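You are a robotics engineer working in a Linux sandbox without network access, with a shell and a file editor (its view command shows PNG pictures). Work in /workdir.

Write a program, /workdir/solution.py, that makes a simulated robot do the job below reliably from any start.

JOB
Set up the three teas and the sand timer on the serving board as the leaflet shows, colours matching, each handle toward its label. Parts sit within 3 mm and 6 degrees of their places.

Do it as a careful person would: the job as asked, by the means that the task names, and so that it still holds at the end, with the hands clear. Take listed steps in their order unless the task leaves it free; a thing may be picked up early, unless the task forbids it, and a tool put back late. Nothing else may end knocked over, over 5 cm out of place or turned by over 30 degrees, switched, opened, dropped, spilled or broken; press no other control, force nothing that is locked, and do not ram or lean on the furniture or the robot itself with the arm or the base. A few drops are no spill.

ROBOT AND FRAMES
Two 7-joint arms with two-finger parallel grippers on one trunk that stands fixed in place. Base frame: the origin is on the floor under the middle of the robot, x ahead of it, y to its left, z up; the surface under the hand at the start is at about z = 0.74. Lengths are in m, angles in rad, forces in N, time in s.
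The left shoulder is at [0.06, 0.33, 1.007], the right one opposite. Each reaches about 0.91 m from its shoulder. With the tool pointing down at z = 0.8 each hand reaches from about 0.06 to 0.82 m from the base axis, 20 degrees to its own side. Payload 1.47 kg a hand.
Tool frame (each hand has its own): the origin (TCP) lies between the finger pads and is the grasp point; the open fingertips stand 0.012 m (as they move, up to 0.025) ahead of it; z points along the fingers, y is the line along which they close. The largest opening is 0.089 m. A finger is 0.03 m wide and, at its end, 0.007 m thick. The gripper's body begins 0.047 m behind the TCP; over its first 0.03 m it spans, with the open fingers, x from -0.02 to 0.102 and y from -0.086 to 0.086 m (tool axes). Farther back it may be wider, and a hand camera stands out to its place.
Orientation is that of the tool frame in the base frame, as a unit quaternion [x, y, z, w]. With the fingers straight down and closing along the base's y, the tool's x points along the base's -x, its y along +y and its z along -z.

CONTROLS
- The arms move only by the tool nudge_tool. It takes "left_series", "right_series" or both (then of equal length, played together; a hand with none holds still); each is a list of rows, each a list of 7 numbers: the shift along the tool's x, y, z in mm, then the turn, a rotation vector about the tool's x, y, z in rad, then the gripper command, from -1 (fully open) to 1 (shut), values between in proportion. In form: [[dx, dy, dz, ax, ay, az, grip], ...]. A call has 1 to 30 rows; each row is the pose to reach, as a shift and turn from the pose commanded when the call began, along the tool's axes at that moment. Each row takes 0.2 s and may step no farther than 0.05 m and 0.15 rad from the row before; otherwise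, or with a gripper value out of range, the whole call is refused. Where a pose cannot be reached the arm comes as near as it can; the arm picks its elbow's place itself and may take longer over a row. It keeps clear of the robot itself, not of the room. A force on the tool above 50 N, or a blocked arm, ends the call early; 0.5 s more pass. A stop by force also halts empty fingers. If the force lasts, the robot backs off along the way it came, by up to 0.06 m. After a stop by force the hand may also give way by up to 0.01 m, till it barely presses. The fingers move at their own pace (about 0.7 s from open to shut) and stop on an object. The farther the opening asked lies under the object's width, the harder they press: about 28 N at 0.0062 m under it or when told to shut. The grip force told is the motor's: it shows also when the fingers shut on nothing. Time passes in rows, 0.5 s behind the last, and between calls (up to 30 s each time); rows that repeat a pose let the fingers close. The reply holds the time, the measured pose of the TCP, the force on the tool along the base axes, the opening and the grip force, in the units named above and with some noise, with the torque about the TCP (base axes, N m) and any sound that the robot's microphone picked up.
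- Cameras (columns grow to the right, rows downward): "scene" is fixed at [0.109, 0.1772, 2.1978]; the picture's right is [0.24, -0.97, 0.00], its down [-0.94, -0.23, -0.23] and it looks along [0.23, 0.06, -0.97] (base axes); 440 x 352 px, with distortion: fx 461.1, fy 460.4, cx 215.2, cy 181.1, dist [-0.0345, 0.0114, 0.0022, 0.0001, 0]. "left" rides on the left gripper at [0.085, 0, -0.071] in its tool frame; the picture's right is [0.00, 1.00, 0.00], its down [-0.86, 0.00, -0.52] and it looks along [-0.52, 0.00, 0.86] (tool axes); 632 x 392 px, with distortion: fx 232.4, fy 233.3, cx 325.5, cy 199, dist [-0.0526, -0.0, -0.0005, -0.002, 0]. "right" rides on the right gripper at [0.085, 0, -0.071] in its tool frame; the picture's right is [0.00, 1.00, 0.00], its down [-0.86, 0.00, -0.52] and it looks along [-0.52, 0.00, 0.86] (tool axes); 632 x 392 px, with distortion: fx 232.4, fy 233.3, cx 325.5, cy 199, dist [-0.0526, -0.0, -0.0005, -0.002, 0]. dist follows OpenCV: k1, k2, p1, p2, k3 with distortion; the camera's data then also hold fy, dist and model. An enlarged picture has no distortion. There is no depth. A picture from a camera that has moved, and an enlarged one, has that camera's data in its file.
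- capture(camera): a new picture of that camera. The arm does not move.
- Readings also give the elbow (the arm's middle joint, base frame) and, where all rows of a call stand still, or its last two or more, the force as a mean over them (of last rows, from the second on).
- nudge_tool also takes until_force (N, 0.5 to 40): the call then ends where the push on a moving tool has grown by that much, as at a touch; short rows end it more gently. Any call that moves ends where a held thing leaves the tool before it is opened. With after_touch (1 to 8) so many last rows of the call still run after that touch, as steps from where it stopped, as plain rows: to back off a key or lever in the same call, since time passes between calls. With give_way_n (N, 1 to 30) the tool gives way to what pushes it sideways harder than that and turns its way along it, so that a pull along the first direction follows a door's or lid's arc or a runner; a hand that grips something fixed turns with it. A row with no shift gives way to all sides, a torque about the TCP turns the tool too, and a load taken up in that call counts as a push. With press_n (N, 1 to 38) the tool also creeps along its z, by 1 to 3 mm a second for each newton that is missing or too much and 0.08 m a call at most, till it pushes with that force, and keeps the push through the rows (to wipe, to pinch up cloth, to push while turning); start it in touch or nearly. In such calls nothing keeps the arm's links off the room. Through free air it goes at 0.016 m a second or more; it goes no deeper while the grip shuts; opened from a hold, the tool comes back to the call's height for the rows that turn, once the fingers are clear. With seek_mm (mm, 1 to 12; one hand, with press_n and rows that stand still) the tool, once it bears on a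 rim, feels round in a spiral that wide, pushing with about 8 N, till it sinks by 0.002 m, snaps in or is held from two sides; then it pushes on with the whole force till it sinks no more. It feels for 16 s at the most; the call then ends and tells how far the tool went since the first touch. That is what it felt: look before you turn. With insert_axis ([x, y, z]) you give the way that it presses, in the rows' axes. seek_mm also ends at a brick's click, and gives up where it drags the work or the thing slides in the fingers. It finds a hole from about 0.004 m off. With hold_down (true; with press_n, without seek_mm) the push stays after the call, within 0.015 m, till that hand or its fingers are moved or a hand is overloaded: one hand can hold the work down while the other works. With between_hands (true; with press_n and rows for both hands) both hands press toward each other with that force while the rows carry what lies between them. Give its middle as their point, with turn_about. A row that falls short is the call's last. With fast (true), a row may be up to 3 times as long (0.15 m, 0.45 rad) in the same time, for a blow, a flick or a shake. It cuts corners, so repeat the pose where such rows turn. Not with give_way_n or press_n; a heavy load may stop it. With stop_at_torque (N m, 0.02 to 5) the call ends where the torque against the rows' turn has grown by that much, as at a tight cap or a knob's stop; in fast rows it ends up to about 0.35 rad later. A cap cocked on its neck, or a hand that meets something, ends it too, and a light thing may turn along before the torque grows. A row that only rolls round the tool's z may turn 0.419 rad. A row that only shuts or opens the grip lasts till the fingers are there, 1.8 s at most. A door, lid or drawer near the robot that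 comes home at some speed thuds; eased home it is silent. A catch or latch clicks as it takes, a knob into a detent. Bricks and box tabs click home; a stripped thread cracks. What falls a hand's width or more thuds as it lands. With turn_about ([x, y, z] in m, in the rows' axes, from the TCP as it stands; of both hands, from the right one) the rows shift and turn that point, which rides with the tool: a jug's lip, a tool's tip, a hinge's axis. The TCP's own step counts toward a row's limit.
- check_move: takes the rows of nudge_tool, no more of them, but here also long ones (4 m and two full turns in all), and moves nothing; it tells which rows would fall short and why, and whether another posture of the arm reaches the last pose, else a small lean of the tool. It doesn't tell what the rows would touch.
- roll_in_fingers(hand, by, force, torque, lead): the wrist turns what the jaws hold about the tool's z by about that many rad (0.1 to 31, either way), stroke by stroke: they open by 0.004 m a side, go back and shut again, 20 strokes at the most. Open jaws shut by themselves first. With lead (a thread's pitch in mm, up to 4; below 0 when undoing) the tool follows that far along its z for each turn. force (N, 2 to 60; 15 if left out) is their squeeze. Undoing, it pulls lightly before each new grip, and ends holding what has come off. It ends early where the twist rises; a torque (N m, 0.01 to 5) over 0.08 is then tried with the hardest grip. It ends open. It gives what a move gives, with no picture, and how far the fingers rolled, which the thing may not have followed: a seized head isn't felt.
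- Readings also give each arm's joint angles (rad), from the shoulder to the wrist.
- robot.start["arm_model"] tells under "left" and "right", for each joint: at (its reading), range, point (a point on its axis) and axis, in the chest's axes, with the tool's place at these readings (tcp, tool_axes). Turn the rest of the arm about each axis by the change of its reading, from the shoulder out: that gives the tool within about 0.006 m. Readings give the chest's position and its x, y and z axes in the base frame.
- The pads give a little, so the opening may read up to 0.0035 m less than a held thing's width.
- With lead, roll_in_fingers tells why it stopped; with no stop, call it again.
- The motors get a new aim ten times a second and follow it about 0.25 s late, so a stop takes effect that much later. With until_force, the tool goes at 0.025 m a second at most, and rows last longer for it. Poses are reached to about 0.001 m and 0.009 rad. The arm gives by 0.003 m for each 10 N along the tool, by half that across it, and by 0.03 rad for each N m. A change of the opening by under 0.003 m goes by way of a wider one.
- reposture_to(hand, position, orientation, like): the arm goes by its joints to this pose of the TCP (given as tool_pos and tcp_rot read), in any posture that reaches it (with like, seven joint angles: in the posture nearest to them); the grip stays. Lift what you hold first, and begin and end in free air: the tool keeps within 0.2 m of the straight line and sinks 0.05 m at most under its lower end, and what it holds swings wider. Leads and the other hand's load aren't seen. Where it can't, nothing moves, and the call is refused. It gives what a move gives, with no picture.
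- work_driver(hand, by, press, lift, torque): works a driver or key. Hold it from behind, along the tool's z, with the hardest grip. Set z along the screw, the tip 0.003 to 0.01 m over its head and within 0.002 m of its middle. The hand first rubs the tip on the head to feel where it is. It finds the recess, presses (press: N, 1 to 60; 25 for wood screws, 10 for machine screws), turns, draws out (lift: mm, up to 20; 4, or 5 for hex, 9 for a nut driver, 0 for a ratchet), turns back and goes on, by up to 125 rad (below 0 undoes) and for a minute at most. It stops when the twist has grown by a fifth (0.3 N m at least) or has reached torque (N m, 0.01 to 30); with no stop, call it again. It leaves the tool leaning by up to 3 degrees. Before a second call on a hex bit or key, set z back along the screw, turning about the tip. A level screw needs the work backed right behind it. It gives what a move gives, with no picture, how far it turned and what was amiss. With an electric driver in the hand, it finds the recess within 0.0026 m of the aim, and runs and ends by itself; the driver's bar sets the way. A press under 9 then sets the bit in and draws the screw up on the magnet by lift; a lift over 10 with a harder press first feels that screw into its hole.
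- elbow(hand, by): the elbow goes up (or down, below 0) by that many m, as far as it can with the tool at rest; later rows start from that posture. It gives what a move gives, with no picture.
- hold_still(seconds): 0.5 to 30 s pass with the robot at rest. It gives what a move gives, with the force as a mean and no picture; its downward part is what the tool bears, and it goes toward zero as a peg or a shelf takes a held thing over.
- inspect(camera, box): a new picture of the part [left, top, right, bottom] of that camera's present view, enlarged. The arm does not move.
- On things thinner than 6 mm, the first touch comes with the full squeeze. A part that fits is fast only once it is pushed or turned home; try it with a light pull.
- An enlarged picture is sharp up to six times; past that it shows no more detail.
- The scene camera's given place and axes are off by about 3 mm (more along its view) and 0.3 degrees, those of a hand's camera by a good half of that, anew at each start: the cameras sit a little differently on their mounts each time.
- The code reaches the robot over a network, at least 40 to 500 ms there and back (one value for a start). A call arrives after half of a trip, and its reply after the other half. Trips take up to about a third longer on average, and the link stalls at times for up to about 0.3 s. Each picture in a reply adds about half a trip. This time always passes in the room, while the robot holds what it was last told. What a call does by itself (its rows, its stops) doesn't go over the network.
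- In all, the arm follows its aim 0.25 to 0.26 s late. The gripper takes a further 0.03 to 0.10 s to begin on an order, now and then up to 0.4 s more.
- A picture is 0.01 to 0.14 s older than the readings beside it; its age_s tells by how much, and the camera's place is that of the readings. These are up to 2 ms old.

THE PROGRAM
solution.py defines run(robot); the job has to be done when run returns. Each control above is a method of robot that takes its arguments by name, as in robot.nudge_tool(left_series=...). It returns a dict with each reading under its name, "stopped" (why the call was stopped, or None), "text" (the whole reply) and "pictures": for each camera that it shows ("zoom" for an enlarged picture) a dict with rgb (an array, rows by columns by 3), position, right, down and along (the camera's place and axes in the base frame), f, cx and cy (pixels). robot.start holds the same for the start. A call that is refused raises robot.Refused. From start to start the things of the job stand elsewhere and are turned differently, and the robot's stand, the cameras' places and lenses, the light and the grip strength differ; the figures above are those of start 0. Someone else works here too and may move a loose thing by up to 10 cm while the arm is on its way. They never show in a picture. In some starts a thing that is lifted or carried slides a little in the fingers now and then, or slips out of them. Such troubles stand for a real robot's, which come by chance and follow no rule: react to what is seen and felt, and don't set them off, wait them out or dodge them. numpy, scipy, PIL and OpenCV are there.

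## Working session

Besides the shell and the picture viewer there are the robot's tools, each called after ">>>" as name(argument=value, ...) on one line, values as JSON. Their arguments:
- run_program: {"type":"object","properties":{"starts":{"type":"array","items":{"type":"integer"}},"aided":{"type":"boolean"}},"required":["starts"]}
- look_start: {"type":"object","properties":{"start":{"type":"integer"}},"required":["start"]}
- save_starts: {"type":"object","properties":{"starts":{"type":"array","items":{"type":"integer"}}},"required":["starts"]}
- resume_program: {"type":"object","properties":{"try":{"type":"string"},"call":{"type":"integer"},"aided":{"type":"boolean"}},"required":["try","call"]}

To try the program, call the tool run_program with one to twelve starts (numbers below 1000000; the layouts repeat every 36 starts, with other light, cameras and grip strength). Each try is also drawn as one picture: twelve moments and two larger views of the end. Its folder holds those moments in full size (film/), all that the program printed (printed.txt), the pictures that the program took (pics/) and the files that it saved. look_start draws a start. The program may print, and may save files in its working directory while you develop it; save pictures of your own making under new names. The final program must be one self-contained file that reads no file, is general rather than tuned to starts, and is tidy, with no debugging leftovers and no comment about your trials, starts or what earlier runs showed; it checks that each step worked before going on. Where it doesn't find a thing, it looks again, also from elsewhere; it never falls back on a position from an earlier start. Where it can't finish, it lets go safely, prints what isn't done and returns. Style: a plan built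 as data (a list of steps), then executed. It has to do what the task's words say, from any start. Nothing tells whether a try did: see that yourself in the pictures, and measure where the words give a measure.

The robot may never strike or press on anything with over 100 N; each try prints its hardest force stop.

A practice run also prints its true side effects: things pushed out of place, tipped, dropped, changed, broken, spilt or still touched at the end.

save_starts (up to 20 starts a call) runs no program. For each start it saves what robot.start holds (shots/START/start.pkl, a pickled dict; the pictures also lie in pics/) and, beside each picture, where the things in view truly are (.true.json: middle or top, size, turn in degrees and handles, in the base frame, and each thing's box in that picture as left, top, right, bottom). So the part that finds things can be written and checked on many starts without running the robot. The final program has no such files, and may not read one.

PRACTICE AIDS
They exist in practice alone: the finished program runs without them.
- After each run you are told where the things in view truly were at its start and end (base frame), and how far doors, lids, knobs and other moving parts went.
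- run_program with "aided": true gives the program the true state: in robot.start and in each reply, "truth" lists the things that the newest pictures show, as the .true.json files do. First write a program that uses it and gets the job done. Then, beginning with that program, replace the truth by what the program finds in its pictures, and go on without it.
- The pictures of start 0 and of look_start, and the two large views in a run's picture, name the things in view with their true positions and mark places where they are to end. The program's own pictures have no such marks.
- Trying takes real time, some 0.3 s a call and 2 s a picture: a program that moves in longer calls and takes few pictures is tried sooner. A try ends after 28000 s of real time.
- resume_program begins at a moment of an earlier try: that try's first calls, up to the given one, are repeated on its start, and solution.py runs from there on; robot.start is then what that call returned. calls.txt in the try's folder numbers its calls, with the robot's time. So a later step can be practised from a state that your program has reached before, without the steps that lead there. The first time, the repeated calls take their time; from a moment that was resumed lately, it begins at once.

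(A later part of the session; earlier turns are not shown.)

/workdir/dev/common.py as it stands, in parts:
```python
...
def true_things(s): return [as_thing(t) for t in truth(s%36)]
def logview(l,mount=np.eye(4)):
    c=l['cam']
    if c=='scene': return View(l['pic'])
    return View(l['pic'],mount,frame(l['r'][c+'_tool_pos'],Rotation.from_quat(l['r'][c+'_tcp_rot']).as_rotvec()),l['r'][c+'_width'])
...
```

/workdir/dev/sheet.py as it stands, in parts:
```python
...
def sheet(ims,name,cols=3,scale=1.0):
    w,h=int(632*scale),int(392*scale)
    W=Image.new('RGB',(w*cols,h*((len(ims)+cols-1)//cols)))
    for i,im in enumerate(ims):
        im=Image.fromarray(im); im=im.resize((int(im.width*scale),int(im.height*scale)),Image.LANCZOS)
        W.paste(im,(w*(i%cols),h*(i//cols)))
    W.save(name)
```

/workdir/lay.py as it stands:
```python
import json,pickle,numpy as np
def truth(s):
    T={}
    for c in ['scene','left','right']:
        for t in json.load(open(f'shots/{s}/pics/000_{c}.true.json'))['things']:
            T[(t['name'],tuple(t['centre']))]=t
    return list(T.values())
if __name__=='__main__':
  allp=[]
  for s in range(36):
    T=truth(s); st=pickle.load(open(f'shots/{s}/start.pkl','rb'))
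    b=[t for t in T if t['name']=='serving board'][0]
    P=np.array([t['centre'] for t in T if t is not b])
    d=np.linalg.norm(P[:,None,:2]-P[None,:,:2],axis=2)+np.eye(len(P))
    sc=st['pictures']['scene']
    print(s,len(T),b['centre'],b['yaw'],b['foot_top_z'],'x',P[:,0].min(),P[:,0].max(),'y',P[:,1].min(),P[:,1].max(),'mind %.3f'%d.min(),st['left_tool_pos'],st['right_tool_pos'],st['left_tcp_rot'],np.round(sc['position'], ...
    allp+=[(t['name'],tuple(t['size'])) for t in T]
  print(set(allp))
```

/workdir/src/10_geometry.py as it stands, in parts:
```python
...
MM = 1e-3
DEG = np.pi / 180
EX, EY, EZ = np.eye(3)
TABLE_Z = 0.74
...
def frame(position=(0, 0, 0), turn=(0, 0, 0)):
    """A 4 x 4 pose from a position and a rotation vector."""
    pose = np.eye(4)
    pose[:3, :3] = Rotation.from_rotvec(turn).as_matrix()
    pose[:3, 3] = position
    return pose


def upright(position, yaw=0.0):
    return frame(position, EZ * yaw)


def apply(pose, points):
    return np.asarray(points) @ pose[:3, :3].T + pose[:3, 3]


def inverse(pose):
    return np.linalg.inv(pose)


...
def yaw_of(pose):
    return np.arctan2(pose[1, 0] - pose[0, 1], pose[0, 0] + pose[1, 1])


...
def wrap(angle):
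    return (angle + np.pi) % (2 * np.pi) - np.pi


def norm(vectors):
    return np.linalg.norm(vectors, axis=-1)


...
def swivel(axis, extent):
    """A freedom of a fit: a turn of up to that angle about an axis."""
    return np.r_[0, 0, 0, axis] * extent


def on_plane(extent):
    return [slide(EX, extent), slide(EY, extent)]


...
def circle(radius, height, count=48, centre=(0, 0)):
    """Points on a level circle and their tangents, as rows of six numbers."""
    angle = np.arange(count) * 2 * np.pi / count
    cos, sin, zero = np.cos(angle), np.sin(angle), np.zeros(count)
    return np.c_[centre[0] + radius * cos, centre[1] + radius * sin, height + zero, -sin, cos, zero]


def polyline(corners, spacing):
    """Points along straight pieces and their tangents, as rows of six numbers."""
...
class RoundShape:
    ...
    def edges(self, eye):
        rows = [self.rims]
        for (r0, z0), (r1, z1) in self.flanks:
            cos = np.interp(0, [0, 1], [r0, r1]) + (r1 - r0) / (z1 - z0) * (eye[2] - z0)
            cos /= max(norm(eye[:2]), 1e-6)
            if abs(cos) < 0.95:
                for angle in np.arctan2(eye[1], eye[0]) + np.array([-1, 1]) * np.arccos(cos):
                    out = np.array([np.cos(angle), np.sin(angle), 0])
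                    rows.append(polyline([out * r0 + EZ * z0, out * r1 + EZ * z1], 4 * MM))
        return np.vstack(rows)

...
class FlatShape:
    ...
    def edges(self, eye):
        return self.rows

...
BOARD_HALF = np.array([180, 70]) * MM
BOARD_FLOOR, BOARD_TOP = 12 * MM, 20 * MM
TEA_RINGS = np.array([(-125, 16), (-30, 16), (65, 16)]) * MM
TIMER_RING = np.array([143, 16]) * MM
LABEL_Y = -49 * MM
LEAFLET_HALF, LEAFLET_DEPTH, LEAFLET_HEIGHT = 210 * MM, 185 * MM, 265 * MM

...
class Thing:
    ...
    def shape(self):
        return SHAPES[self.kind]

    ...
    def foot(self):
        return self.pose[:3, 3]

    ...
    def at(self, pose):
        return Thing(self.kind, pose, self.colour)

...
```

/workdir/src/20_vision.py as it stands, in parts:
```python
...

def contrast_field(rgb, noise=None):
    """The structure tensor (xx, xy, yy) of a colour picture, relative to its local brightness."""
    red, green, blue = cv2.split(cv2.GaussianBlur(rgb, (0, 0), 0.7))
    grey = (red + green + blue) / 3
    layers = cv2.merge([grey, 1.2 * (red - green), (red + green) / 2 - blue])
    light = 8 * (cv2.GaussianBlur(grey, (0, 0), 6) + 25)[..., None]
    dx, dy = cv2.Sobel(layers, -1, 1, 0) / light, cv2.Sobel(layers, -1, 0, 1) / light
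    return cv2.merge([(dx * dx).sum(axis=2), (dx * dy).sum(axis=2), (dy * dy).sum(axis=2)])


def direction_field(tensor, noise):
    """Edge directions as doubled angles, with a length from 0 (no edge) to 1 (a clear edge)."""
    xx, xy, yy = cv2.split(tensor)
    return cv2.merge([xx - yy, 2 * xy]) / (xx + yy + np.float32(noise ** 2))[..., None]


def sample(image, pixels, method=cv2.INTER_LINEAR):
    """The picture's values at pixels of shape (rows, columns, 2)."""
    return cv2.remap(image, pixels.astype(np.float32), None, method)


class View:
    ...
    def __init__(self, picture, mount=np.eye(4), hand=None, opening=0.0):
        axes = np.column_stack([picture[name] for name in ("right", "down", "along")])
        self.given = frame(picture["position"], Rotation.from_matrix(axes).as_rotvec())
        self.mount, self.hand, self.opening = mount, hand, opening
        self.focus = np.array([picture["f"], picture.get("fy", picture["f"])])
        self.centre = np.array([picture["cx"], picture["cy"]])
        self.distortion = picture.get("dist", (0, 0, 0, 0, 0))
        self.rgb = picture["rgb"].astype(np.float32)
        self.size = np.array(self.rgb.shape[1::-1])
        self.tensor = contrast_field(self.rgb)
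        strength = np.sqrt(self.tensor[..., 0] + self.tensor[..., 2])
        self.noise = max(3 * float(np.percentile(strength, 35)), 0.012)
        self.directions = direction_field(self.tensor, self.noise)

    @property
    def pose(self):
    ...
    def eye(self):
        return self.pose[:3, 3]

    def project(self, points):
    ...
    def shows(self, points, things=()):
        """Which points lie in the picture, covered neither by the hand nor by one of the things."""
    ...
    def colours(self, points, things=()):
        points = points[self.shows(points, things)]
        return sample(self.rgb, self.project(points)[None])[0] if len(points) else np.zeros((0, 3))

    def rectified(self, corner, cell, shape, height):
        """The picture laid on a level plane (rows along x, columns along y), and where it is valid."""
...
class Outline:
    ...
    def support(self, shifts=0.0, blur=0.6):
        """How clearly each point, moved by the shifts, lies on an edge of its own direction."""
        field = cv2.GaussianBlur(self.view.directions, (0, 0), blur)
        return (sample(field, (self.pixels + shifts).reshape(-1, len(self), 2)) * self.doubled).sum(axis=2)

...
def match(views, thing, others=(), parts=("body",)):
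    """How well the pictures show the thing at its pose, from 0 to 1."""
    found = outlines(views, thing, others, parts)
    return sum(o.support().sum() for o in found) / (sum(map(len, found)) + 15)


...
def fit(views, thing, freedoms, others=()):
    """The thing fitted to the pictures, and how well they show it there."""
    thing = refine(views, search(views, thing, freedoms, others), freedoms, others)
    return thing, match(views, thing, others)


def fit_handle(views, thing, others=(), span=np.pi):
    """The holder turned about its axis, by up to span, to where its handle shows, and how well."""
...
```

View /workdir/start0/pics/000_scene.png

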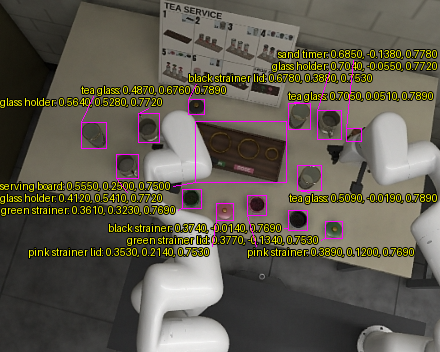

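```bash
cd /workdir && cat dev/t1.py dev/t2.py dev/sheet.py; ls runs/008_start6 runs/008_start6/* v; python -c "
import pickle,pprint
s=pickle.load(open('shots/0/start.pkl','rb'))
print(s.keys()); pprint.pprint(s['arm_model'],width=200,compact=True)
print({k:(v if k!='rgb' else v.shape) for k,v in s['pictures']['left'].items()})
"; cat shots/0/pics/000_scene.true.json | head -c 2500
```

```text
from common import *
ims=[]
for s in(13,21):
    L=pickle.load(open(f'runs/008_start{s}/log.pkl','rb')); V=[logview(l) for l in L]; T=true_things(s)
    print([round(v.noise,4) for v in V])
    for t in T:
        t0=time.time(); f,sc=fit(V[:8],t,on_plane(.006)+([swivel(EZ,.02)] if t.kind in('board','leaflet') else []),[x for x in T if x is not t])
        ex=''
        if t.kind=='holder': f,hs=fit_handle(V[:8],f); ex='%.1f %.2f'%(wrap(yaw_of(f.pose)-yaw_of(t.pose))/DEG,hs)
        print(t,np.round((f.foot-t.foot)[:2]*1000,1),'%.2f'%sc,ex,'%.2fs'%(time.time()-t0)); t.pose=f.pose
    ims+=[draw(V[i],T,T) for i in(1,2,8)]
sheet(ims,'v/a.png')
from common import *
D=[]
for s in(9,13,21,29,34,35):
    L=pickle.load(open(f'runs/008_start{s}/log.pkl','rb')); D.append(([logview(l) for l in L],[t for t in true_things(s) if t.kind=='leaflet'][0]))
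for d in(.132,.138,.144,.15):
  for h in (.259,.263,.266):
    SHAPES['leaflet']=FlatShape(polyline([(-.21,d,h),(-.21,0,.003),(.21,0,.003),(.21,d,h),(-.21,d,h)],.012))
    r=[fit(V[:8],t,on_plane(.006)+[swivel(EZ,.02)]) for V,t in D]
    print(d,h,np.round([x[1] for x in r],2),np.round(np.mean([(x[0].foot-t.foot)*1000 for x,(V,t) in zip(r,D)],0),1))
import pickle,sys
from PIL import Image
def sheet(ims,name,cols=3,scale=1.0):
    w,h=int(632*scale),int(392*scale)
    W=Image.new('RGB',(w*cols,h*((len(ims)+cols-1)//cols)))
    for i,im in enumerate(ims):
        im=Image.fromarray(im); im=im.resize((int(im.width*scale),int(im.height*scale)),Image.LANCZOS)
        W.paste(im,(w*(i%cols),h*(i//cols)))
    W.save(name)
runs/008_start6/calls.txt
runs/008_start6/film.png
runs/008_start6/log.pkl
runs/008_start6/printed.txt
runs/008_start6/solution.py

runs/008_start6:
calls.txt
film
film.png
log.pkl
pics
printed.txt
solution.py

runs/008_start6/film:
00_0s.png
01_5s.png
02_5s.png
03_12s.png
04_18s.png
05_18s.png
06_23s.png
07_23s.png
08_29s.png
09_33s.png
10_33s.png
11_33s.png

runs/008_start6/pics:
000_left.json
000_left.png
000_right.json
000_right.png
000_scene.json
000_scene.png
006_zoom.json
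006_zoom.png
009_zoom.json
009_zoom.png
011_zoom.json
011_zoom.png
014_zoom.json
014_zoom.png
017_zoom.json
017_zoom.png
020_zoom.json
020_zoom.png
022_zoom.json
022_zoom.png
025_zoom.json
025_zoom.png
027_scene.json
027_scene.png

v:
a.png
b.png
lay.png
scenes0.png
scenes1.png
scenes2.png
x.npy
dict_keys(['stopped', 'text', 'clock', 'left_tool_pos', 'left_tcp_rot', 'left_contact_force', 'left_ft_torque', 'left_width', 'left_finger_force', 'left_joint angles', 'left_elbow', 'right_tool_pos', 'right_tcp_rot', 'right_contact_force', 'right_ft_torque', 'right_width', 'right_finger_force', 'right_joint angles', 'right_elbow', 'chest position', 'chest axes', 'pictures', 'arm_model'])
{'left': {'at': [-0.93462, -0.59743, 0.73147, 2.27923, 0.39567, 1.34879, 2.75343],
          'axis': [[0.0, 0.0, -1.0], [-0.8043, 0.5942, 0.0], [0.3343, 0.4525, -0.8268], [-0.2704, 0.8864, 0.3758], [-0.9031, -0.3688, 0.22], [-0.378, 0.9258, -0.0002], [-0.0002, 0.0001, 1.0]],
          'point': [[0.06, 0.33, 0.0], [0.06, 0.33, 0.0], [-0.0379, 0.1974, 0.2422], [0.0095, 0.2026, 0.2642], [0.3446, 0.3072, 0.2586], [0.3446, 0.3072, 0.2586], [0.415, 0.3359, 0.1617]],
          'range': [[-3.05433, 3.05433], [-2.02458, 2.05949], [-3.05433, 3.05433], [-0.05236, 3.15905], [-3.05433, 3.05433], [-1.65806, 3.10669], [-3.05433, 3.05433]],
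          'slides': [False, False, False, False, False, False, False],
          'tcp': [0.4151, 0.3359, 0.0119],
          'tool_axes': [[-1.0, 0.0004, -0.0002], [0.0004, 1.0, -0.0001], [0.0002, -0.0001, -1.0]]},
 'right': {'at': [0.1035, 0.13718, 0.39287, 1.75964, -0.05515, 1.25542, -2.63126],
           'axis': [[0.0, 0.0, 1.0], [-0.1033, 0.9947, 0.0], [0.136, 0.0141, 0.9906], [-0.4726, 0.8797, 0.0523], [0.8298, 0.4641, -0.31], [-0.4882, 0.8727, -0.0001], [0.0002, 0.0, -1.0]],
           'point': [[0.06, -0.33, 0.0], [0.06, -0.33, 0.0], [0.0998, -0.3259, 0.2903], [0.1455, -0.3009, 0.2836], [0.4528, -0.134, 0.251], [0.4528, -0.134, 0.251], [0.5191, -0.0969, 0.154]],
           'range': [[-3.05433, 3.05433], [-2.02458, 2.05949], [-3.05433, 3.05433], [-0.05236, 3.15905], [-3.05433, 3.05433], [-1.65806, 3.10669], [-3.05433, 3.05433]],
           'slides': [False, False, False, False, False, False, False],
           'tcp': [0.5191, -0.0969, 0.0042],
           'tool_axes': [[-1.0, 0.0003, -0.0002], [0.0003, 1.0, 0.0], [0.0002, 0.0, -1.0]]}}
{'position': array([0.33  , 0.3349, 1.0906]), 'right': array([1.9e-03, 1.0e+00, 8.0e-04]), 'down': array([ 0.8551, -0.0021,  0.5184]), 'along': array([ 5.184e-01, -3.000e-04, -8.551e-01]), 'f': 232.4, 'cx': 325.5, 'cy': 199.0, 'fy': 233.3, 'dist': array([-0.0526, -0.    , -0.0005, -0.002 ,  0.    ]), 'model': 'radial', 'age_s': 0.138, 'rgb': (392, 632, 3)}
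{"time_s": 0.0, "things": [{"name": "serving board", "centre": [0.555, 0.25, 0.75], "size": [0.36, 0.14, 0.02], "yaw": -90.0, "tilt": 0, "foot_top_z": [0.74, 0.76], "box": [195, 121, 286, 182]}, {"name": "glass holder", "centre": [0.564, 0.528, 0.772], "size": [0.06, 0.091, 0.064], "yaw": 132.0, "tilt": 0, "foot_top_z": [0.74, 0.804], "box": [138, 113, 159, 142]}, {"name": "tea glass", "centre": [0.487, 0.676, 0.789], "size": [0.058, 0.058, 0.098], "yaw": 70.0, "tilt": 0, "foot_top_z": [0.74, 0.838], "box": [81, 122, 106, 148]}, {"name": "black strainer", "centre": [0.374, -0.014, 0.769], "size": [0.06, 0.06, 0.059], "yaw": 4.0, "tilt": 0, "foot_top_z": [0.74, 0.799], "box": [288, 210, 307, 230]}, {"name": "black strainer lid", "centre": [0.678, 0.388, 0.753], "size": [0.054, 0.054, 0.027], "yaw": -36.0, "tilt": 0, "foot_top_z": [0.74, 0.767], "box": [188, 99, 204, 114]}, {"name": "glass holder", "centre": [0.412, 0.541, 0.772], "size": [0.06, 0.091, 0.064], "yaw": -34.0, "tilt": 0, "foot_top_z": [0.74, 0.804], "box": [116, 154, 138, 178]}, {"name": "tea glass", "centre": [0.705, 0.051, 0.789], "size": [0.058, 0.058, 0.098], "yaw": -65.0, "tilt": 0, "foot_top_z": [0.74, 0.838], "box": [288, 103, 310, 129]}, {"name": "green strainer", "centre": [0.361, 0.323, 0.769], "size": [0.06, 0.06, 0.059], "yaw": -125.0, "tilt": 0, "foot_top_z": [0.74, 0.799], "box": [182, 189, 201, 208]}, {"name": "green strainer lid", "centre": [0.377, -0.134, 0.753], "size": [0.054, 0.054, 0.027], "yaw": -49.0, "tilt": 0, "foot_top_z": [0.74, 0.767], "box": [325, 221, 342, 238]}, {"name": "glass holder", "centre": [0.704, -0.055, 0.772], "size": [0.06, 0.091, 0.064], "yaw": -77.0, "tilt": 0, "foot_top_z": [0.74, 0.804], "box": [317, 110, 341, 139]}, {"name": "tea glass", "centre": [0.509, -0.019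, 0.789], "size": [0.058, 0.058, 0.098], "yaw": -29.0, "tilt": 0, "foot_top_z": [0.74, 0.838], "box": [297, 165, 321, 190]}, {"name": "pink strainer", "centre": [0.389, 0.12, 0.769], "size": [0.06, 0.06, 0.059], "yaw": -165.0, "tilt": 0, "foot_top_z": [0.74, 0.799], "box": [247, 195, 266, 215]}, {"name": "pink strainer lid", "centre": [0.353, 0.214, 0.753], "size": [0.054, 0.054, 0.027], "yaw": 76.0, "tilt": 0, "foot_top_z": [0.74, 0.767], "box": [216, 203, 233, 220]}, {"name": "sand timer", "centre": [0.685, -0.138, 0.778], "size": [0.032, 0.032, 0.076], "yaw": 55.0, "tilt": 0, "foot_top_z": [0.74, 0.816], "box": [346, 128, 361, 141]}]}
```

```bash
cd /workdir && sed -i 's/210 \* MM, 185 \* MM, 265 \* MM/210 * MM, 152 * MM, 266 * MM/' src/10_geometry.py && cat > dev/t3.py <<'E'
from common import *
s=int(sys.argv[1])
L=pickle.load(open(f'runs/008_start{s}/log.pkl','rb'))
sheet([l['pic']['rgb'] for l in L],'v/a.png')
E
python dev/t3.py 33; sed -i 's/for d in(.132,.138,.144,.15)/for d in(.148,.151,.154,.157,.16)/; s/(.259,.263,.266)/(.265,.268)/' dev/t2.py; python dev/t2.py
```

```text
0.148 0.265 [0.64 0.68 0.63 0.7  0.56 0.72] [ 1.1 -0.4  0. ]
0.148 0.268 [0.63 0.73 0.62 0.73 0.6  0.71] [ 1.7 -0.5  0. ]
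0.151 0.265 [0.65 0.73 0.71 0.73 0.58 0.71] [ 1.  -0.7  0. ]
0.151 0.268 [0.63 0.72 0.71 0.75 0.6  0.71] [ 1.  -0.2  0. ]
0.154 0.265 [0.57 0.66 0.7  0.72 0.59 0.67] [ 0.6 -0.9  0. ]
0.154 0.268 [0.6  0.67 0.66 0.73 0.59 0.7 ] [ 0.9 -0.7  0. ]
0.157 0.265 [0.56 0.63 0.63 0.62 0.58 0.65] [0.6 0.2 0. ]
0.157 0.268 [0.56 0.64 0.64 0.65 0.58 0.65] [ 1. -0.  0.]
0.16 0.265 [0.55 0.61 0.62 0.6  0.57 0.61] [ 1. -0.  0.]
0.16 0.268 [0.55 0.61 0.63 0.61 0.57 0.62] [ 1. -0.  0.]
```

View /workdir/v/a.png

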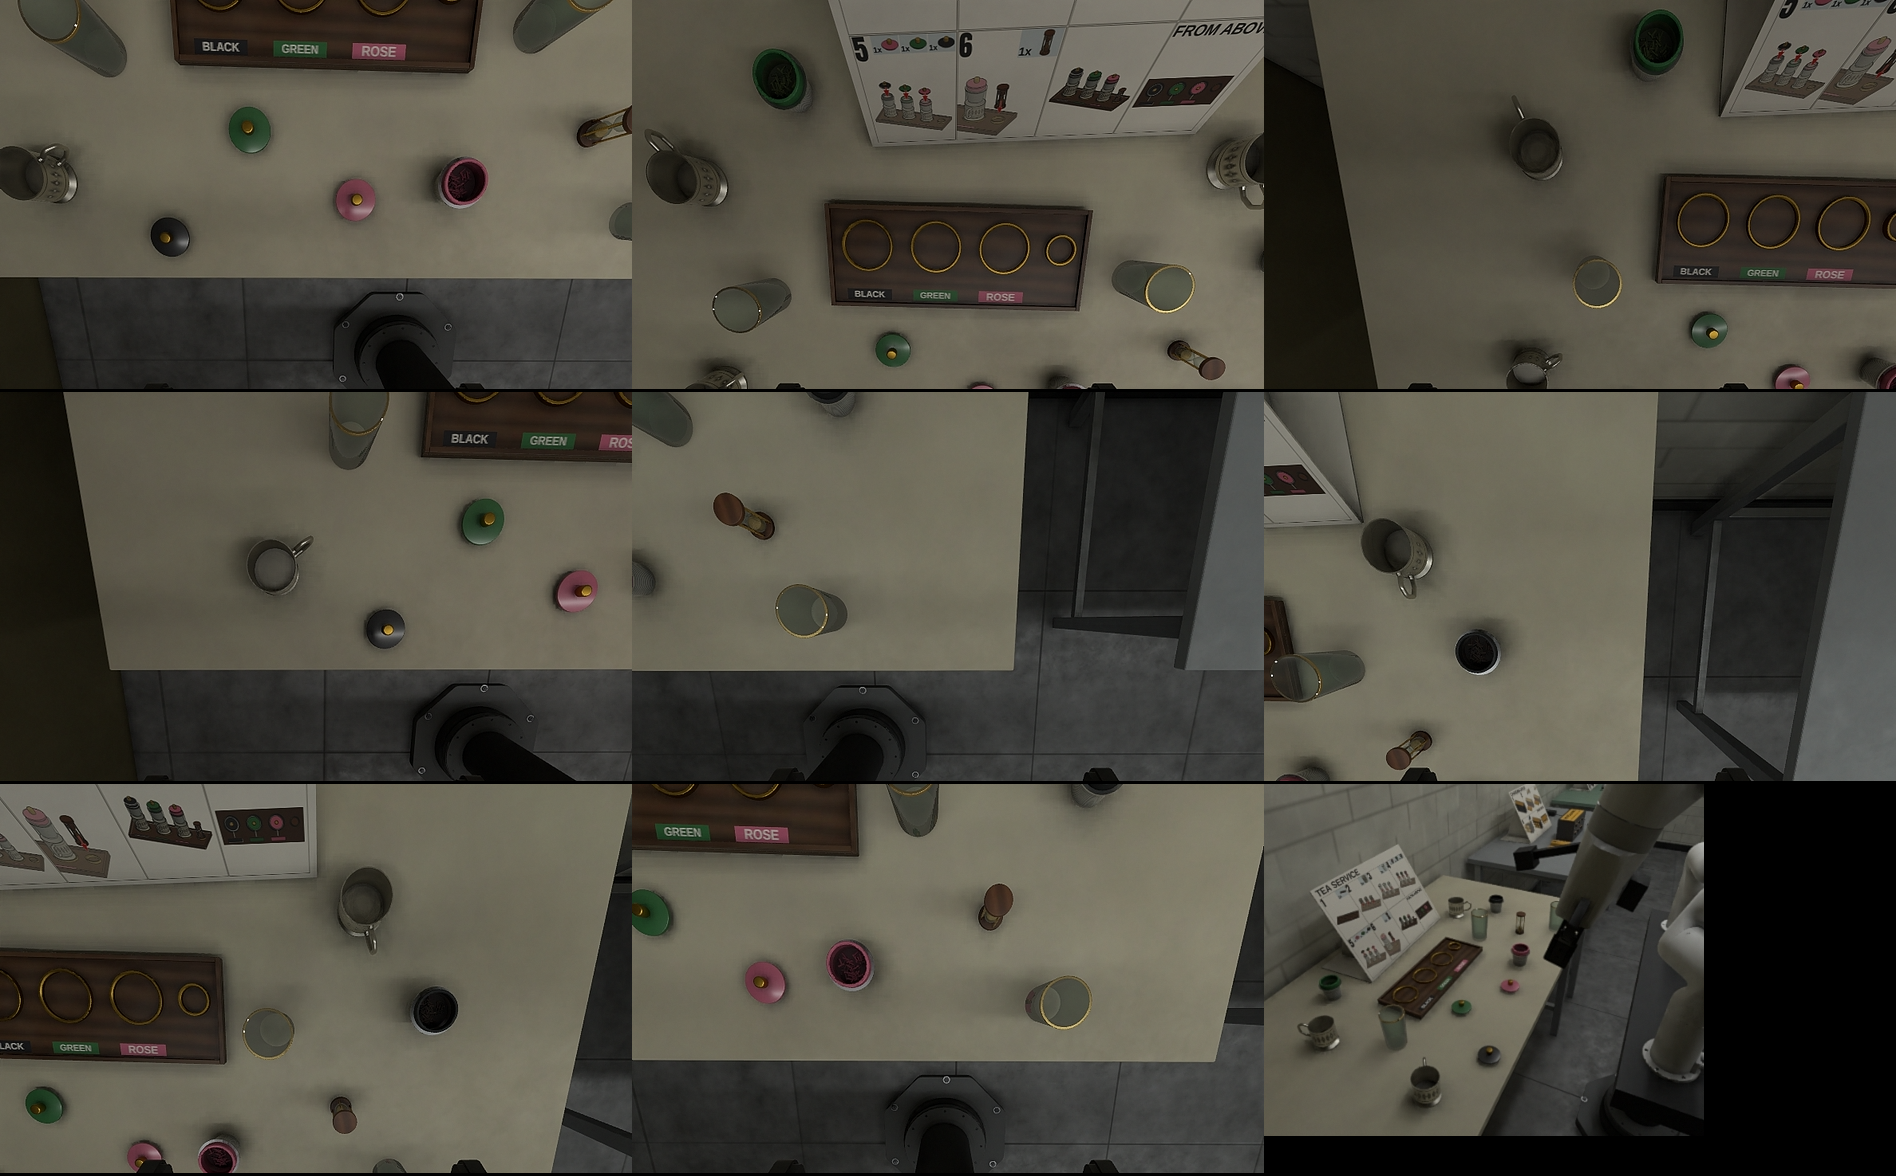

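```bash
cd /workdir && python - <<'E'
import re
p='src/10_geometry.py'; s=open(p).read()
s=s.replace("210 * MM, 152 * MM, 266 * MM","210 * MM, 151 * MM, 267 * MM")
s=s.replace("""            cos = np.interp(0, [0, 1], [r0, r1]) + (r1 - r0) / (z1 - z0) * (eye[2] - z0)
            cos /= max(norm(eye[:2]), 1e-6)
""","""            cos = (r0 + (r1 - r0) / (z1 - z0) * (eye[2] - z0)) / max(norm(eye[:2]), 1e-6)
""")
open(p,'w').write(s)
p='src/20_vision.py'; s=open(p).read()
s=s.replace("def contrast_field(rgb, noise=None):","def contrast_field(rgb):")
s=s.replace("""        self.directions = direction_field(self.tensor, self.noise)

""","""        self.blurred = {}

    def directions(self, blur):
        blur = round(blur, 1)
        if blur not in self.blurred:
            self.blurred[blur] = cv2.GaussianBlur(direction_field(self.tensor, self.noise), (0, 0), blur)
        return self.blurred[blur]

""")
s=s.replace("""        field = cv2.GaussianBlur(self.view.directions, (0, 0), blur)
        return (sample(field, (self.pixels + shifts).reshape(-1, len(self), 2)) * self.doubled).sum(axis=2)""",
"""        pixels = (self.pixels + shifts).reshape(-1, len(self), 2)
        return (sample(self.view.directions(blur), pixels) * self.doubled).sum(axis=2)""")
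open(p,'w').write(s)
E
cat > src/30_finding.py <<'E'


# ---------------------------------------------------------------- finding things

TABLE_AREA = np.array([(0.18, -0.66), (1.12, 0.92)])
COLOURS = ("black", "green", "pink")
LANDMARKS = {"holder": [(29.1, 64)], "glass": [(29, 98), (26.6, 98)], "strainer": [(25.8, 59), (22, 59)],
             "lid": [(27, 10), (7, 26)], "timer": [(16, 76)]}
COLOURED_RIM = {"strainer": (24, 59), "lid": (19, 11.5)}
LEAST_MATCH = 0.4


class Chart:
    """The edges of several views laid on level planes over an area, to search for circles and lines."""
    CELL = 2 * MM

    def __init__(self, views, area):
        self.views, self.corner = views, area[0]
        self.shape = tuple(((area[1] - area[0]) / self.CELL).astype(int))
        self.planes = {}

    def plane(self, height):
        if height not in self.planes:
            total, count = np.zeros((*self.shape, 2), np.float32), np.zeros(self.shape, np.float32)
            for view in self.views:
                rgb, valid = view.rectified(self.corner, self.CELL, self.shape, TABLE_Z + height)
                total += direction_field(contrast_field(rgb), view.noise) * valid[..., None]
                count += valid
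            self.planes[height] = total / (count + 0.2)[..., None]
        return self.planes[height]

    def votes(self, rows):
        """For each cell, how well the edges (all at one height) show when they are centred on it."""
        half = int(np.abs(rows[:, :2]).max() / self.CELL) + 3
        kernel = np.zeros((2 * half + 1, 2 * half + 1, 2), np.float32)
        cells = np.round(rows[:, :2] / self.CELL).astype(int) + half
        tx, ty = rows[:, 3], rows[:, 4]
        np.add.at(kernel, tuple(cells.T), np.c_[tx * tx - ty * ty, -2 * tx * ty] / len(rows))
        field = self.plane(rows[0, 2])
        return sum(cv2.filter2D(field[..., i], -1, kernel[..., i], borderType=cv2.BORDER_CONSTANT) for i in (0, 1))

    def circle_votes(self, circles):
        return np.mean([self.votes(circle(r * MM, z * MM, 200)) for r, z in circles], axis=0)

    def peaks(self, votes, count):
        """The table points with the most votes, each with its votes."""
        cells = np.argwhere((votes == maximum_filter(votes, 15)) & (votes > 0.1))
        cells = cells[np.argsort(-votes[tuple(cells.T)])[:count]]
        return [(np.r_[self.corner + cell * self.CELL, TABLE_Z], votes[tuple(cell)]) for cell in cells]

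    def value(self, votes, points):
        return sample(votes, ((points[..., :2] - self.corner) / self.CELL)[..., ::-1])


def best_views(views, thing, count=3):
    """The views that show most of the thing, from nearest."""
    def worth(view):
        return view.shows(apply(thing.pose, thing.shape.edges(EZ)[::4, :3])).mean() / norm(view.eye - thing.top)

    return sorted(views, key=worth)[-count:]


def find_board(chart):
    """The board, from its row of rings."""
    big, small = chart.circle_votes([(31, 18), (35, 18)]), chart.circle_votes([(16.8, 18), (20.8, 18)])
    rings = np.c_[np.vstack([TEA_RINGS, TIMER_RING]), np.zeros(4)]
    guesses = []
    for point, _ in chart.peaks(big, 5):
        for ring in rings[:3]:
            poses = [upright(point, yaw) @ frame(-ring) for yaw in np.arange(0, 360, 0.5) * DEG]
            places = np.array([apply(pose, rings) for pose in poses])
            votes = chart.value(big, places[:, :3]).sum(axis=1) + chart.value(small, places[:, 3:])[:, 0]
            guesses.append((votes.max(), Thing("board", poses[np.argmax(votes)])))
    guesses = [board for _, board in sorted(guesses, key=lambda guess: -guess[0])[:4]]
    return best_fit(chart.views, guesses, on_plane(5 * MM) + [swivel(EZ, 2 * DEG)])


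def find_leaflet(chart):
    """The leaflet, from the line on which it stands facing the robot."""
    guesses = []
    for yaw in np.arange(-120, -60, 1.0) * DEG:
        along = upright((0, 0, 0), yaw)[:3, 0] * LEAFLET_HALF
        votes = chart.votes(polyline([-along, along], MM))
        guesses += [(score, Thing("leaflet", upright(point, yaw))) for point, score in chart.peaks(votes, 4)]
    distinct = []
    for _, guess in sorted(guesses, key=lambda guess: -guess[0]):
        if all(norm(apply(inverse(other.pose), guess.foot) / (0.05, 0.008, 1)) > 1 for other in distinct):
            distinct.append(guess)
    slid = [max((guess.at(guess.pose @ frame(EX * shift)) for shift in np.arange(-45, 46, 3) * MM),
                key=lambda leaflet: match(chart.views, leaflet)) for guess in distinct[:10]]
    return best_fit(chart.views, slid, on_plane(6 * MM) + [swivel(EZ, 1.5 * DEG)])


def best_fit(views, guesses, freedoms):
    fits = [fit(best_views(views, guess, 4), guess, freedoms) for guess in guesses]
    thing, score = max(fits, key=lambda pair: pair[1], default=(None, 0))
    return thing if score > LEAST_MATCH else None


def table_colour(views):
    return np.median(np.vstack([view.rgb[::6, ::6].reshape(-1, 3) for view in views]), axis=0)


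def colour_name(rgb, table):
    """Which tea colour some pixels have, under the light that the table's colour tells."""
    if len(rgb) < 5:
        return None
    red, green, blue = np.median(rgb, axis=0) / table
    if red > 1.35 * green and red > 0.35:
        return "pink"
    if green > 1.35 * red and green > 0.15:
        return "green"
    return "black" if green < 0.65 else None


def part_colour(views, part):
    radius, height = COLOURED_RIM[part.kind]
    points = apply(part.pose, circle(radius * MM, height * MM)[:, :3])
    return colour_name(np.vstack([view.colours(points) for view in views]), table_colour(views))


def label_colours(views, board):
    """The colour of the label in front of each tea ring."""
    patch = np.array([(x, y, 0) for x in np.linspace(-27, 27, 28) for y in (-6, -5, 5, 6)]) * MM
    places = [apply(board.pose, patch + (x, LABEL_Y, BOARD_FLOOR)) for x, _ in TEA_RINGS]
    return [colour_name(np.vstack([view.colours(points) for view in views]), table_colour(views))
            for points in places]


def find_parts(chart, wanted, known):
    """Standing parts for as many of the wanted (kind, colour) pairs as show clear of the known things."""
    wanted, candidates = list(wanted), []
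    for kind in dict.fromkeys(kind for kind, _ in wanted):
        for point, _ in chart.peaks(chart.circle_votes(LANDMARKS[kind]), 14):
            guess = Thing(kind, upright(point))
            if not any(overlap(guess, thing) for thing in known):
                views = best_views(chart.views, guess)
                part, score = fit(views, guess, on_plane(4 * MM), known)
                part.colour = part_colour(views, part) if kind in COLOURED_RIM else None
                candidates.append((score, part))
    found = []
    for score, part in sorted(candidates, key=lambda pair: -pair[0]):
        print('   cand', part, np.round(part.foot[:2], 3), round(score, 2), 'OVER' * any(overlap(part, other) for other in found)) if score > .3 else None
        if score > LEAST_MATCH and (part.kind, part.colour) in wanted \
                and not any(overlap(part, other) for other in found):
            wanted.remove((part.kind, part.colour))
            found.append(fit_handle(best_views(chart.views, part, 2), part)[0] if part.kind == "holder" else part)
    return found


def overlap(part, thing):
    """Whether a part standing on the table would be inside another thing."""
    x, y, _ = apply(inverse(thing.pose), part.foot)
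    if thing.kind == "board":
        return abs(x) < BOARD_HALF[0] and abs(y) < BOARD_HALF[1]
    if thing.kind == "leaflet":
        return abs(x) < LEAFLET_HALF and 0 < y < 2 * LEAFLET_DEPTH
    return norm((part.foot - thing.foot)[:2]) < 0.8 * (part.shape.radius + thing.shape.radius)
E
cat > dev/t4.py <<'E'
from common import *
W=[('holder',None)]*3+[('glass',None)]*3+[(k,c) for k in('strainer','lid') for c in COLOURS]+[('timer',None)]
import builtins
for s in map(int,sys.argv[1:]):
    L=pickle.load(open(f'runs/008_start{s}/log.pkl','rb')); V=[logview(l) for l in L[:8]]; T=true_things(s)
    t0=time.time(); ch=Chart(V,TABLE_AREA); b=find_board(ch); t1=time.time(); lf=find_leaflet(ch); t2=time.time()
    log=[]; print=lambda *a: log.append(a)
    P=find_parts(ch,W,[b,lf]); print=builtins.print
    print('start',s,'times %.1f %.1f %.1f'%(t1-t0,t2-t1,time.time()-t2),label_colours(best_views(V,b),b),len(P))
    out=[]
    for f in [b,lf]+P:
        t=min([t for t in T if t.kind==f.kind],key=lambda t:norm(t.foot-f.foot))
        e=norm(t.foot-f.foot)*1000; a=wrap(yaw_of(f.pose)-yaw_of(t.pose))/DEG if f.kind in('board','leaflet','holder') else 0
        out.append('%s%.1f%s%s'%(f.kind[:2],e,'/%.1f'%a if a else '','' if t.colour==f.colour else 'COL!'))
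    print('  ',' '.join(out))
    good=[l for l in log if any(l[1].kind==t.kind and norm(l[1].foot-t.foot)<.006 for t in T)]
    print('   min good',min(l[3] for l in good),[(str(l[1]),float(l[3]),l[4]) for l in log if not any(l is g for g in good)][:6])
E
(python dev/t4.py 6 9 12 13 21 23 > /tmp/a.txt 2>&1 & python dev/t4.py 25 29 32 33 34 35 > /tmp/b.txt 2>&1; wait); cat /tmp/a.txt /tmp/b.txt
```

```text
   cand glass [ 0.624 -0.276] 0.84 
   cand pink strainer [ 0.529 -0.201] 0.83 
   cand green strainer [0.425 0.308] 0.81 
   cand glass [0.507 0.434] 0.79 
   cand glass [ 0.791 -0.252] 0.78 
   cand pink lid [0.457 0.055] 0.75 
   cand timer [ 0.406 -0.179] 0.74 
   cand green lid [0.452 0.146] 0.72 
   cand black lid [0.443 0.221] 0.72 
   cand holder [0.784 0.345] 0.7 
   cand black strainer [ 0.395 -0.067] 0.69 
   cand holder [0.623 0.465] 0.69 
   cand holder [ 0.573 -0.375] 0.66 
   cand holder [ 0.532 -0.196] 0.59 OVER
   cand holder [ 0.398 -0.062] 0.57 OVER
   cand holder [0.426 0.306] 0.52 OVER
   cand black strainer [0.782 0.341] 0.44 OVER
   cand glass [0.785 0.343] 0.44 OVER
   cand holder [ 0.792 -0.25 ] 0.43 OVER
   cand black strainer [ 0.57  -0.378] 0.43 OVER
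   cand black strainer [0.63 0.46] 0.39 OVER
   cand holder [ 0.617 -0.274] 0.38 OVER
   cand lid [0.624 0.465] 0.38 OVER
   cand black lid [0.783 0.35 ] 0.34 OVER
   cand black lid [ 0.534 -0.2  ] 0.33 OVER
   cand glass [0.451 0.177] 0.33 OVER
   cand holder [0.51 0.42] 0.32 OVER
start 6 times 5.5 11.8 16.7 ['black', 'green', 'pink'] 13
Traceback (most recent call last):
  File "/workdir/dev/t4.py", line 12, in <module>
    t=min([t for t in T if t.kind==f.kind],key=lambda t:norm(t.foot-f.foot))
ValueError: min() iterable argument is empty
   cand pink strainer [ 0.492 -0.111] 0.85 
   cand glass [ 0.653 -0.273] 0.85 
   cand glass [ 0.548 -0.322] 0.81 
   cand green strainer [0.596 0.495] 0.81 
   cand black strainer [ 0.416 -0.236] 0.8 
   cand glass [0.444 0.377] 0.69 
   cand holder [ 0.532 -0.204] 0.69 
   cand holder [0.67  0.379] 0.69 
   cand pink lid [ 0.498 -0.009] 0.68 
   cand green lid [0.431 0.146] 0.65 
   cand black lid [0.534 0.283] 0.61 
   cand timer [0.399 0.063] 0.61 
   cand holder [0.382 0.294] 0.6 
   cand holder [0.593 0.494] 0.6 OVER
   cand holder [ 0.417 -0.232] 0.6 OVER
   cand holder [ 0.492 -0.108] 0.6 OVER
   cand black strainer [0.668 0.385] 0.41 OVER
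   cand black lid [ 0.497 -0.095] 0.39 OVER
   cand black strainer [0.38  0.295] 0.39 OVER
   cand lid [0.675 0.385] 0.37 OVER
   cand holder [ 0.647 -0.27 ] 0.37 OVER
   cand holder [0.446 0.382] 0.37 OVER
   cand glass [ 0.492 -0.116] 0.37 OVER
   cand glass [ 0.418 -0.239] 0.36 OVER
   cand black strainer [ 0.535 -0.201] 0.33 OVER
   cand lid [ 0.539 -0.203] 0.33 OVER
   cand timer [ 0.424 -0.227] 0.33 OVER
   cand timer [ 0.487 -0.108] 0.33 OVER
   cand holder [ 0.554 -0.325] 0.31 OVER
start 25 times 5.4 10.2 17.1 ['black', None, 'pink'] 13
Traceback (most recent call last):
  File "/workdir/dev/t4.py", line 12, in <module>
    t=min([t for t in T if t.kind==f.kind],key=lambda t:norm(t.foot-f.foot))
ValueError: min() iterable argument is empty
```

```bash
cd /workdir && python - <<'E'
p='dev/t4.py'; s=open(p).read()
s=s.replace("log=[]; print=lambda *a: log.append(a)","log=[]; common.print=lambda *a: log.append(a)").replace("; print=builtins.print","").replace("import builtins","import common")
s=s.replace("        t=min([t for t in T if t.kind==f.kind],key=lambda t:norm(t.foot-f.foot))\n","        t=min([t for t in T if t.kind==f.kind],key=lambda t:norm(t.foot-f.foot),default=None)\n        if t is None: out.append(f'{f} {f.foot}'); continue\n")
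s=s.replace("    out=[]\n","""    out=[]; tb=table_colour(V); print('   table',tb,'labels',end=' ')
    patch = np.array([(x, y, 0) for x in np.linspace(-27, 27, 28) for y in (-6, -5, 5, 6)]) * MM
    for x,_ in TEA_RINGS: print(np.round(np.median(np.vstack([v.colours(apply(b.pose, patch + (x, LABEL_Y, BOARD_FLOOR))) for v in best_views(V,b)]),0)/tb,2),end='')
    for f in sorted(P,key=str):
        if f.colour:
            r,h=COLOURED_RIM[f.kind]; print(str(f)[:1]+f.kind[0],np.round(np.median(np.vstack([v.colours(apply(f.pose,circle(r*MM,h*MM)[:,:3])) for v in best_views(V,f)]),0)/tb,2),end='')
    print()
""")
s=s.replace("for l in log if not any(l is g for g in good)][:6])","for l in log if not any(l is g for g in good) and not l[4]][:6])")
open(p,'w').write(s)
E
export OMP_NUM_THREADS=1; (python dev/t4.py 6 9 12 13 21 23 > /tmp/a.txt 2>&1 & python dev/t4.py 25 29 32 33 34 35 > /tmp/b.txt 2>&1; wait); cat /tmp/a.txt /tmp/b.txt
```

```text
start 6 times 4.5 11.7 17.2 ['black', 'green', 'pink'] 13
   table [101.  96.  79.] labels [0.48 0.49 0.57][0.5  0.74 0.64][1.14 0.75 1.02]bl [0.46 0.48 0.55]bs [0.31 0.33 0.38]gl [0.49 0.79 0.67]gs [0.37 0.65 0.49]pl [1.25 0.72 1.01]ps [1.27 0.82 1.12]
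   bo3.3/0.0 leaflet [0.8171 0.0432 0.74  ] gl1.3 st1.8 st1.8 gl3.0 gl1.1 li0.5 ti1.5 li1.3 li3.2 ho1.7/0.2 st0.7 ho2.5/0.2 ho1.6/0.4
   min good 0.66 []
start 9 times 3.3 10.1 17.2 ['black', 'green', 'pink'] 13
   table [103.  96.  80.] labels [0.47 0.37 0.34][0.48 0.64 0.49][1.1  0.69 0.93]bl [0.38 0.39 0.45]bs [0.34 0.36 0.41]gl [0.49 0.8  0.63]gs [0.33 0.59 0.43]pl [1.29 0.75 1.04]ps [1.3  0.83 1.11]
   bo2.0/0.2 le1.6/-0.4 st1.9 gl2.0 st2.1 li2.1 gl2.2 li1.1 gl2.0 li3.3 ho0.5/-2.1 ho1.6/-0.9 ti2.2 st2.8 ho1.9/0.7
   min good 0.64 []
start 12 times 3.3 11.3 18.4 ['black', 'black', 'pink'] 13
   table [77. 70. 58.] labels [0.62 0.48 0.43][0.64 0.72 0.58][1.05 0.69 0.88]bl [0.3  0.29 0.31]bs [0.4  0.45 0.5 ]gl [0.54 0.93 0.69]gs [0.43 0.75 0.54]pl [1.11 0.59 0.82]ps [1.21 0.75 1.  ]
   bo0.6/-0.5 leaflet [0.7492 0.1843 0.74  ] st0.9 li1.2 st0.8 li1.4 gl2.5 li0.5 st4.8 gl1.3 gl0.6 ti1.4 ho1.0/1.1 ho0.5/-1.2 ho2.3/-0.1
   min good 0.61 [('glass', 0.38, '')]
start 13 times 4.0 10.9 18.7 ['black', 'black', 'pink'] 13
   table [95. 87. 74.] labels [0.56 0.48 0.47][0.62 0.66 0.54][1.08 0.67 0.89]bl [0.49 0.51 0.58]bs [0.37 0.37 0.4 ]gl [0.6  0.92 0.74]gs [0.39 0.65 0.48]pl [1.24 0.75 1.01]ps [1.27 0.74 0.96]
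   bo1.1/-0.5 le378.0/5.8 li2.1 gl0.8 li2.5 st0.4 st1.7 gl2.0 st0.6 li2.2 gl1.3 ti2.0 ho2.8/1.0 ho1.4/-0.3 ho1.0/-0.5
   min good 0.61 [('glass', 0.37, ''), ('timer', 0.31, '')]
start 21 times 3.5 9.2 16.0 ['black', 'black', 'pink'] 13
   table [122. 109.  87.] labels [0.61 0.51 0.51][0.66 0.68 0.58][1.04 0.67 0.87]bl [0.51 0.5  0.55]bs [0.29 0.31 0.36]gl [0.53 0.84 0.7 ]gs [0.41 0.64 0.47]pl [1.39 0.83 1.09]ps [1.16 0.78 1.05]
   bo2.3/-0.1 le1.7/-0.4 st3.9 st2.0 gl2.2 li2.0 st1.6 gl2.6 li2.0 ti2.4 gl3.4 li2.4 ho1.4/0.5 ho4.4/1.8 ho2.3/1.9
   min good 0.65 [('glass', 0.43, ''), ('timer', 0.37, '')]
start 23 times 3.9 11.1 17.1 ['black', None, 'pink'] 13
   table [88. 82. 68.] labels [0.71 0.66 0.7 ][0.74 0.81 0.69][1.26 0.77 1.02]bl [0.53 0.55 0.62]bs [0.35 0.36 0.39]gl [0.61 0.96 0.76]gs [0.43 0.75 0.54]pl [1.38 0.81 1.08]ps [1.42 0.86 1.14]
   bo2.2/0.0 leaflet [ 0.867  -0.0359  0.74  ] st2.2 li2.7 st2.3 li3.1 gl1.9 st2.3 gl1.1 ti2.6 gl2.3 li3.4 ho3.3/2.4 ho2.3/0.3 ho2.9/-0.2
   min good 0.65 []
start 25 times 4.5 12.1 18.3 ['black', None, 'pink'] 13
   table [99. 91. 74.] labels [0.6  0.54 0.58][0.58 0.75 0.65][1.13 0.73 0.97]bl [0.39 0.4  0.43]bs [0.33 0.36 0.39]gl [0.48 0.81 0.62]gs [0.32 0.55 0.4 ]pl [1.28 0.75 1.02]ps [1.23 0.76 1.04]
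   bo3.1/-0.2 leaflet [0.7015 0.0572 0.74  ] st2.5 gl3.5 gl3.2 st1.6 st2.9 gl2.4 ho3.8/-1.0 ho2.0/-1.8 li2.8 li2.6 li1.0 ti2.7 ho0.8/0.9
   min good 0.6 []
start 29 times 3.8 9.5 16.9 ['black', 'black', 'pink'] 13
   table [101.  92.  74.] labels [0.51 0.46 0.46][0.58 0.62 0.53][0.98 0.61 0.78]bl [0.36 0.36 0.4 ]bs [0.33 0.34 0.37]gl [0.52 0.83 0.66]gs [0.38 0.64 0.48]pl [1.24 0.74 1.  ]ps [1.22 0.71 0.97]
   bo1.2/-0.2 le0.6/-0.8 st1.4 li1.7 st1.0 li1.1 li1.9 gl1.5 gl1.6 gl1.5 ti1.4 st2.6 ho0.9/0.3 ho1.5/1.4 ho1.7/-0.6
   min good 0.68 [('glass', 0.39, ''), ('timer', 0.32, '')]
start 32 times 3.7 11.3 17.5 ['black', 'black', 'pink'] 11
   table [110.  98.  76.] labels [0.49 0.38 0.33][0.51 0.64 0.49][1.02 0.64 0.82]bl [0.31 0.31 0.34]bs [0.3  0.31 0.34]gl [0.49 0.76 0.61]gs [0.35 0.59 0.42]pl [1.26 0.78 1.03]ps [1.28 0.8  1.08]
   bo2.4/-0.2 leaflet [0.3345 0.0128 0.74  ] st1.3 li2.1 st2.9 li2.4 st3.1 li1.6 gl2.1 gl1.3 ho1.5/-1.7 ho3.3/-1.6 ho2.9/0.3
   min good 0.65 []
start 33 times 4.1 11.4 17.4 ['black', None, 'pink'] 13
   table [89. 86. 73.] labels [0.6  0.54 0.57][0.61 0.7  0.58][1.13 0.68 0.93]bl [0.35 0.35 0.4 ]bs [0.33 0.35 0.39]gl [0.49 0.77 0.61]gs [0.33 0.62 0.42]pl [1.29 0.72 1.  ]ps [1.34 0.82 1.09]
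   bo1.3/-0.2 leaflet [0.8711 0.1889 0.74  ] st1.4 st0.8 li1.5 li1.3 li1.8 gl2.6 st3.0 ti2.0 gl1.4 gl2.9 ho1.7/0.6 ho2.0/1.4 ho1.6/1.4
   min good 0.59 []
start 34 times 3.8 9.9 17.0 ['black', None, 'pink'] 13
   table [88. 80. 61.] labels [0.61 0.53 0.57][0.62 0.76 0.66][1.1  0.67 0.94]bl [0.4  0.42 0.47]bs [0.25 0.27 0.3 ]gl [0.42 0.71 0.52]gs [0.35 0.61 0.44]pl [1.33 0.79 1.12]ps [1.08 0.67 0.92]
   bo3.6/-0.1 le518.5/1.1 gl4.2 st1.2 st4.1 li4.0 gl0.2 gl4.3 li0.4 st3.8 li0.2 ho5.1/0.4 ho0.2/-0.3 ho0.8/0.3 ti4.0
   min good 0.67 [('glass', 0.34, '')]
start 35 times 4.0 10.4 17.6 ['black', 'black', 'pink'] 13
   table [105.  98.  82.] labels [0.59 0.48 0.44][0.58 0.61 0.5 ][0.94 0.6  0.76]bl [0.38 0.4  0.45]bs [0.29 0.29 0.32]gl [0.53 0.83 0.68]gs [0.39 0.69 0.51]pl [1.35 0.89 1.17]ps [1.17 0.7  0.93]
   bo2.1/0.3 le462.2/-1.0 gl3.1 st1.9 st1.8 st3.0 li0.8 li2.2 gl1.7 gl2.8 li1.1 ho4.1/-0.2 ti3.6 ho3.2/2.3 ho2.9/-0.1
   min good 0.63 []
```

```bash
cd /workdir && cat > dev/t5.py <<'E'
from common import *
ims=[]
for s in (12,35,25):
    L=pickle.load(open(f'runs/008_start{s}/log.pkl','rb')); V=[logview(l) for l in L[:8]]; T=true_things(s)
    b=[t for t in T if t.kind=='board'][0]; v=best_views(V,b,1); b,_=fit(v,b,on_plane(.005)+[swivel(EZ,.03)])
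    u,w=np.meshgrid(np.arange(-200,200,.5)*MM,np.arange(90,-90,-.5)*MM)
    im=sample(v[0].rgb,v[0].project(apply(b.pose,np.dstack([u,w,0*u+BOARD_FLOOR]))))
    im=np.clip(im*1.7,0,255).astype('u1')
    for y in(-43,-55): im[int((90-y)*2),::4]=(255,255,0)
    ims.append(im)
cv2.imwrite('v/a.png',np.vstack(ims)[...,::-1])
E
python dev/t5.py
```

```text
(no output)
```

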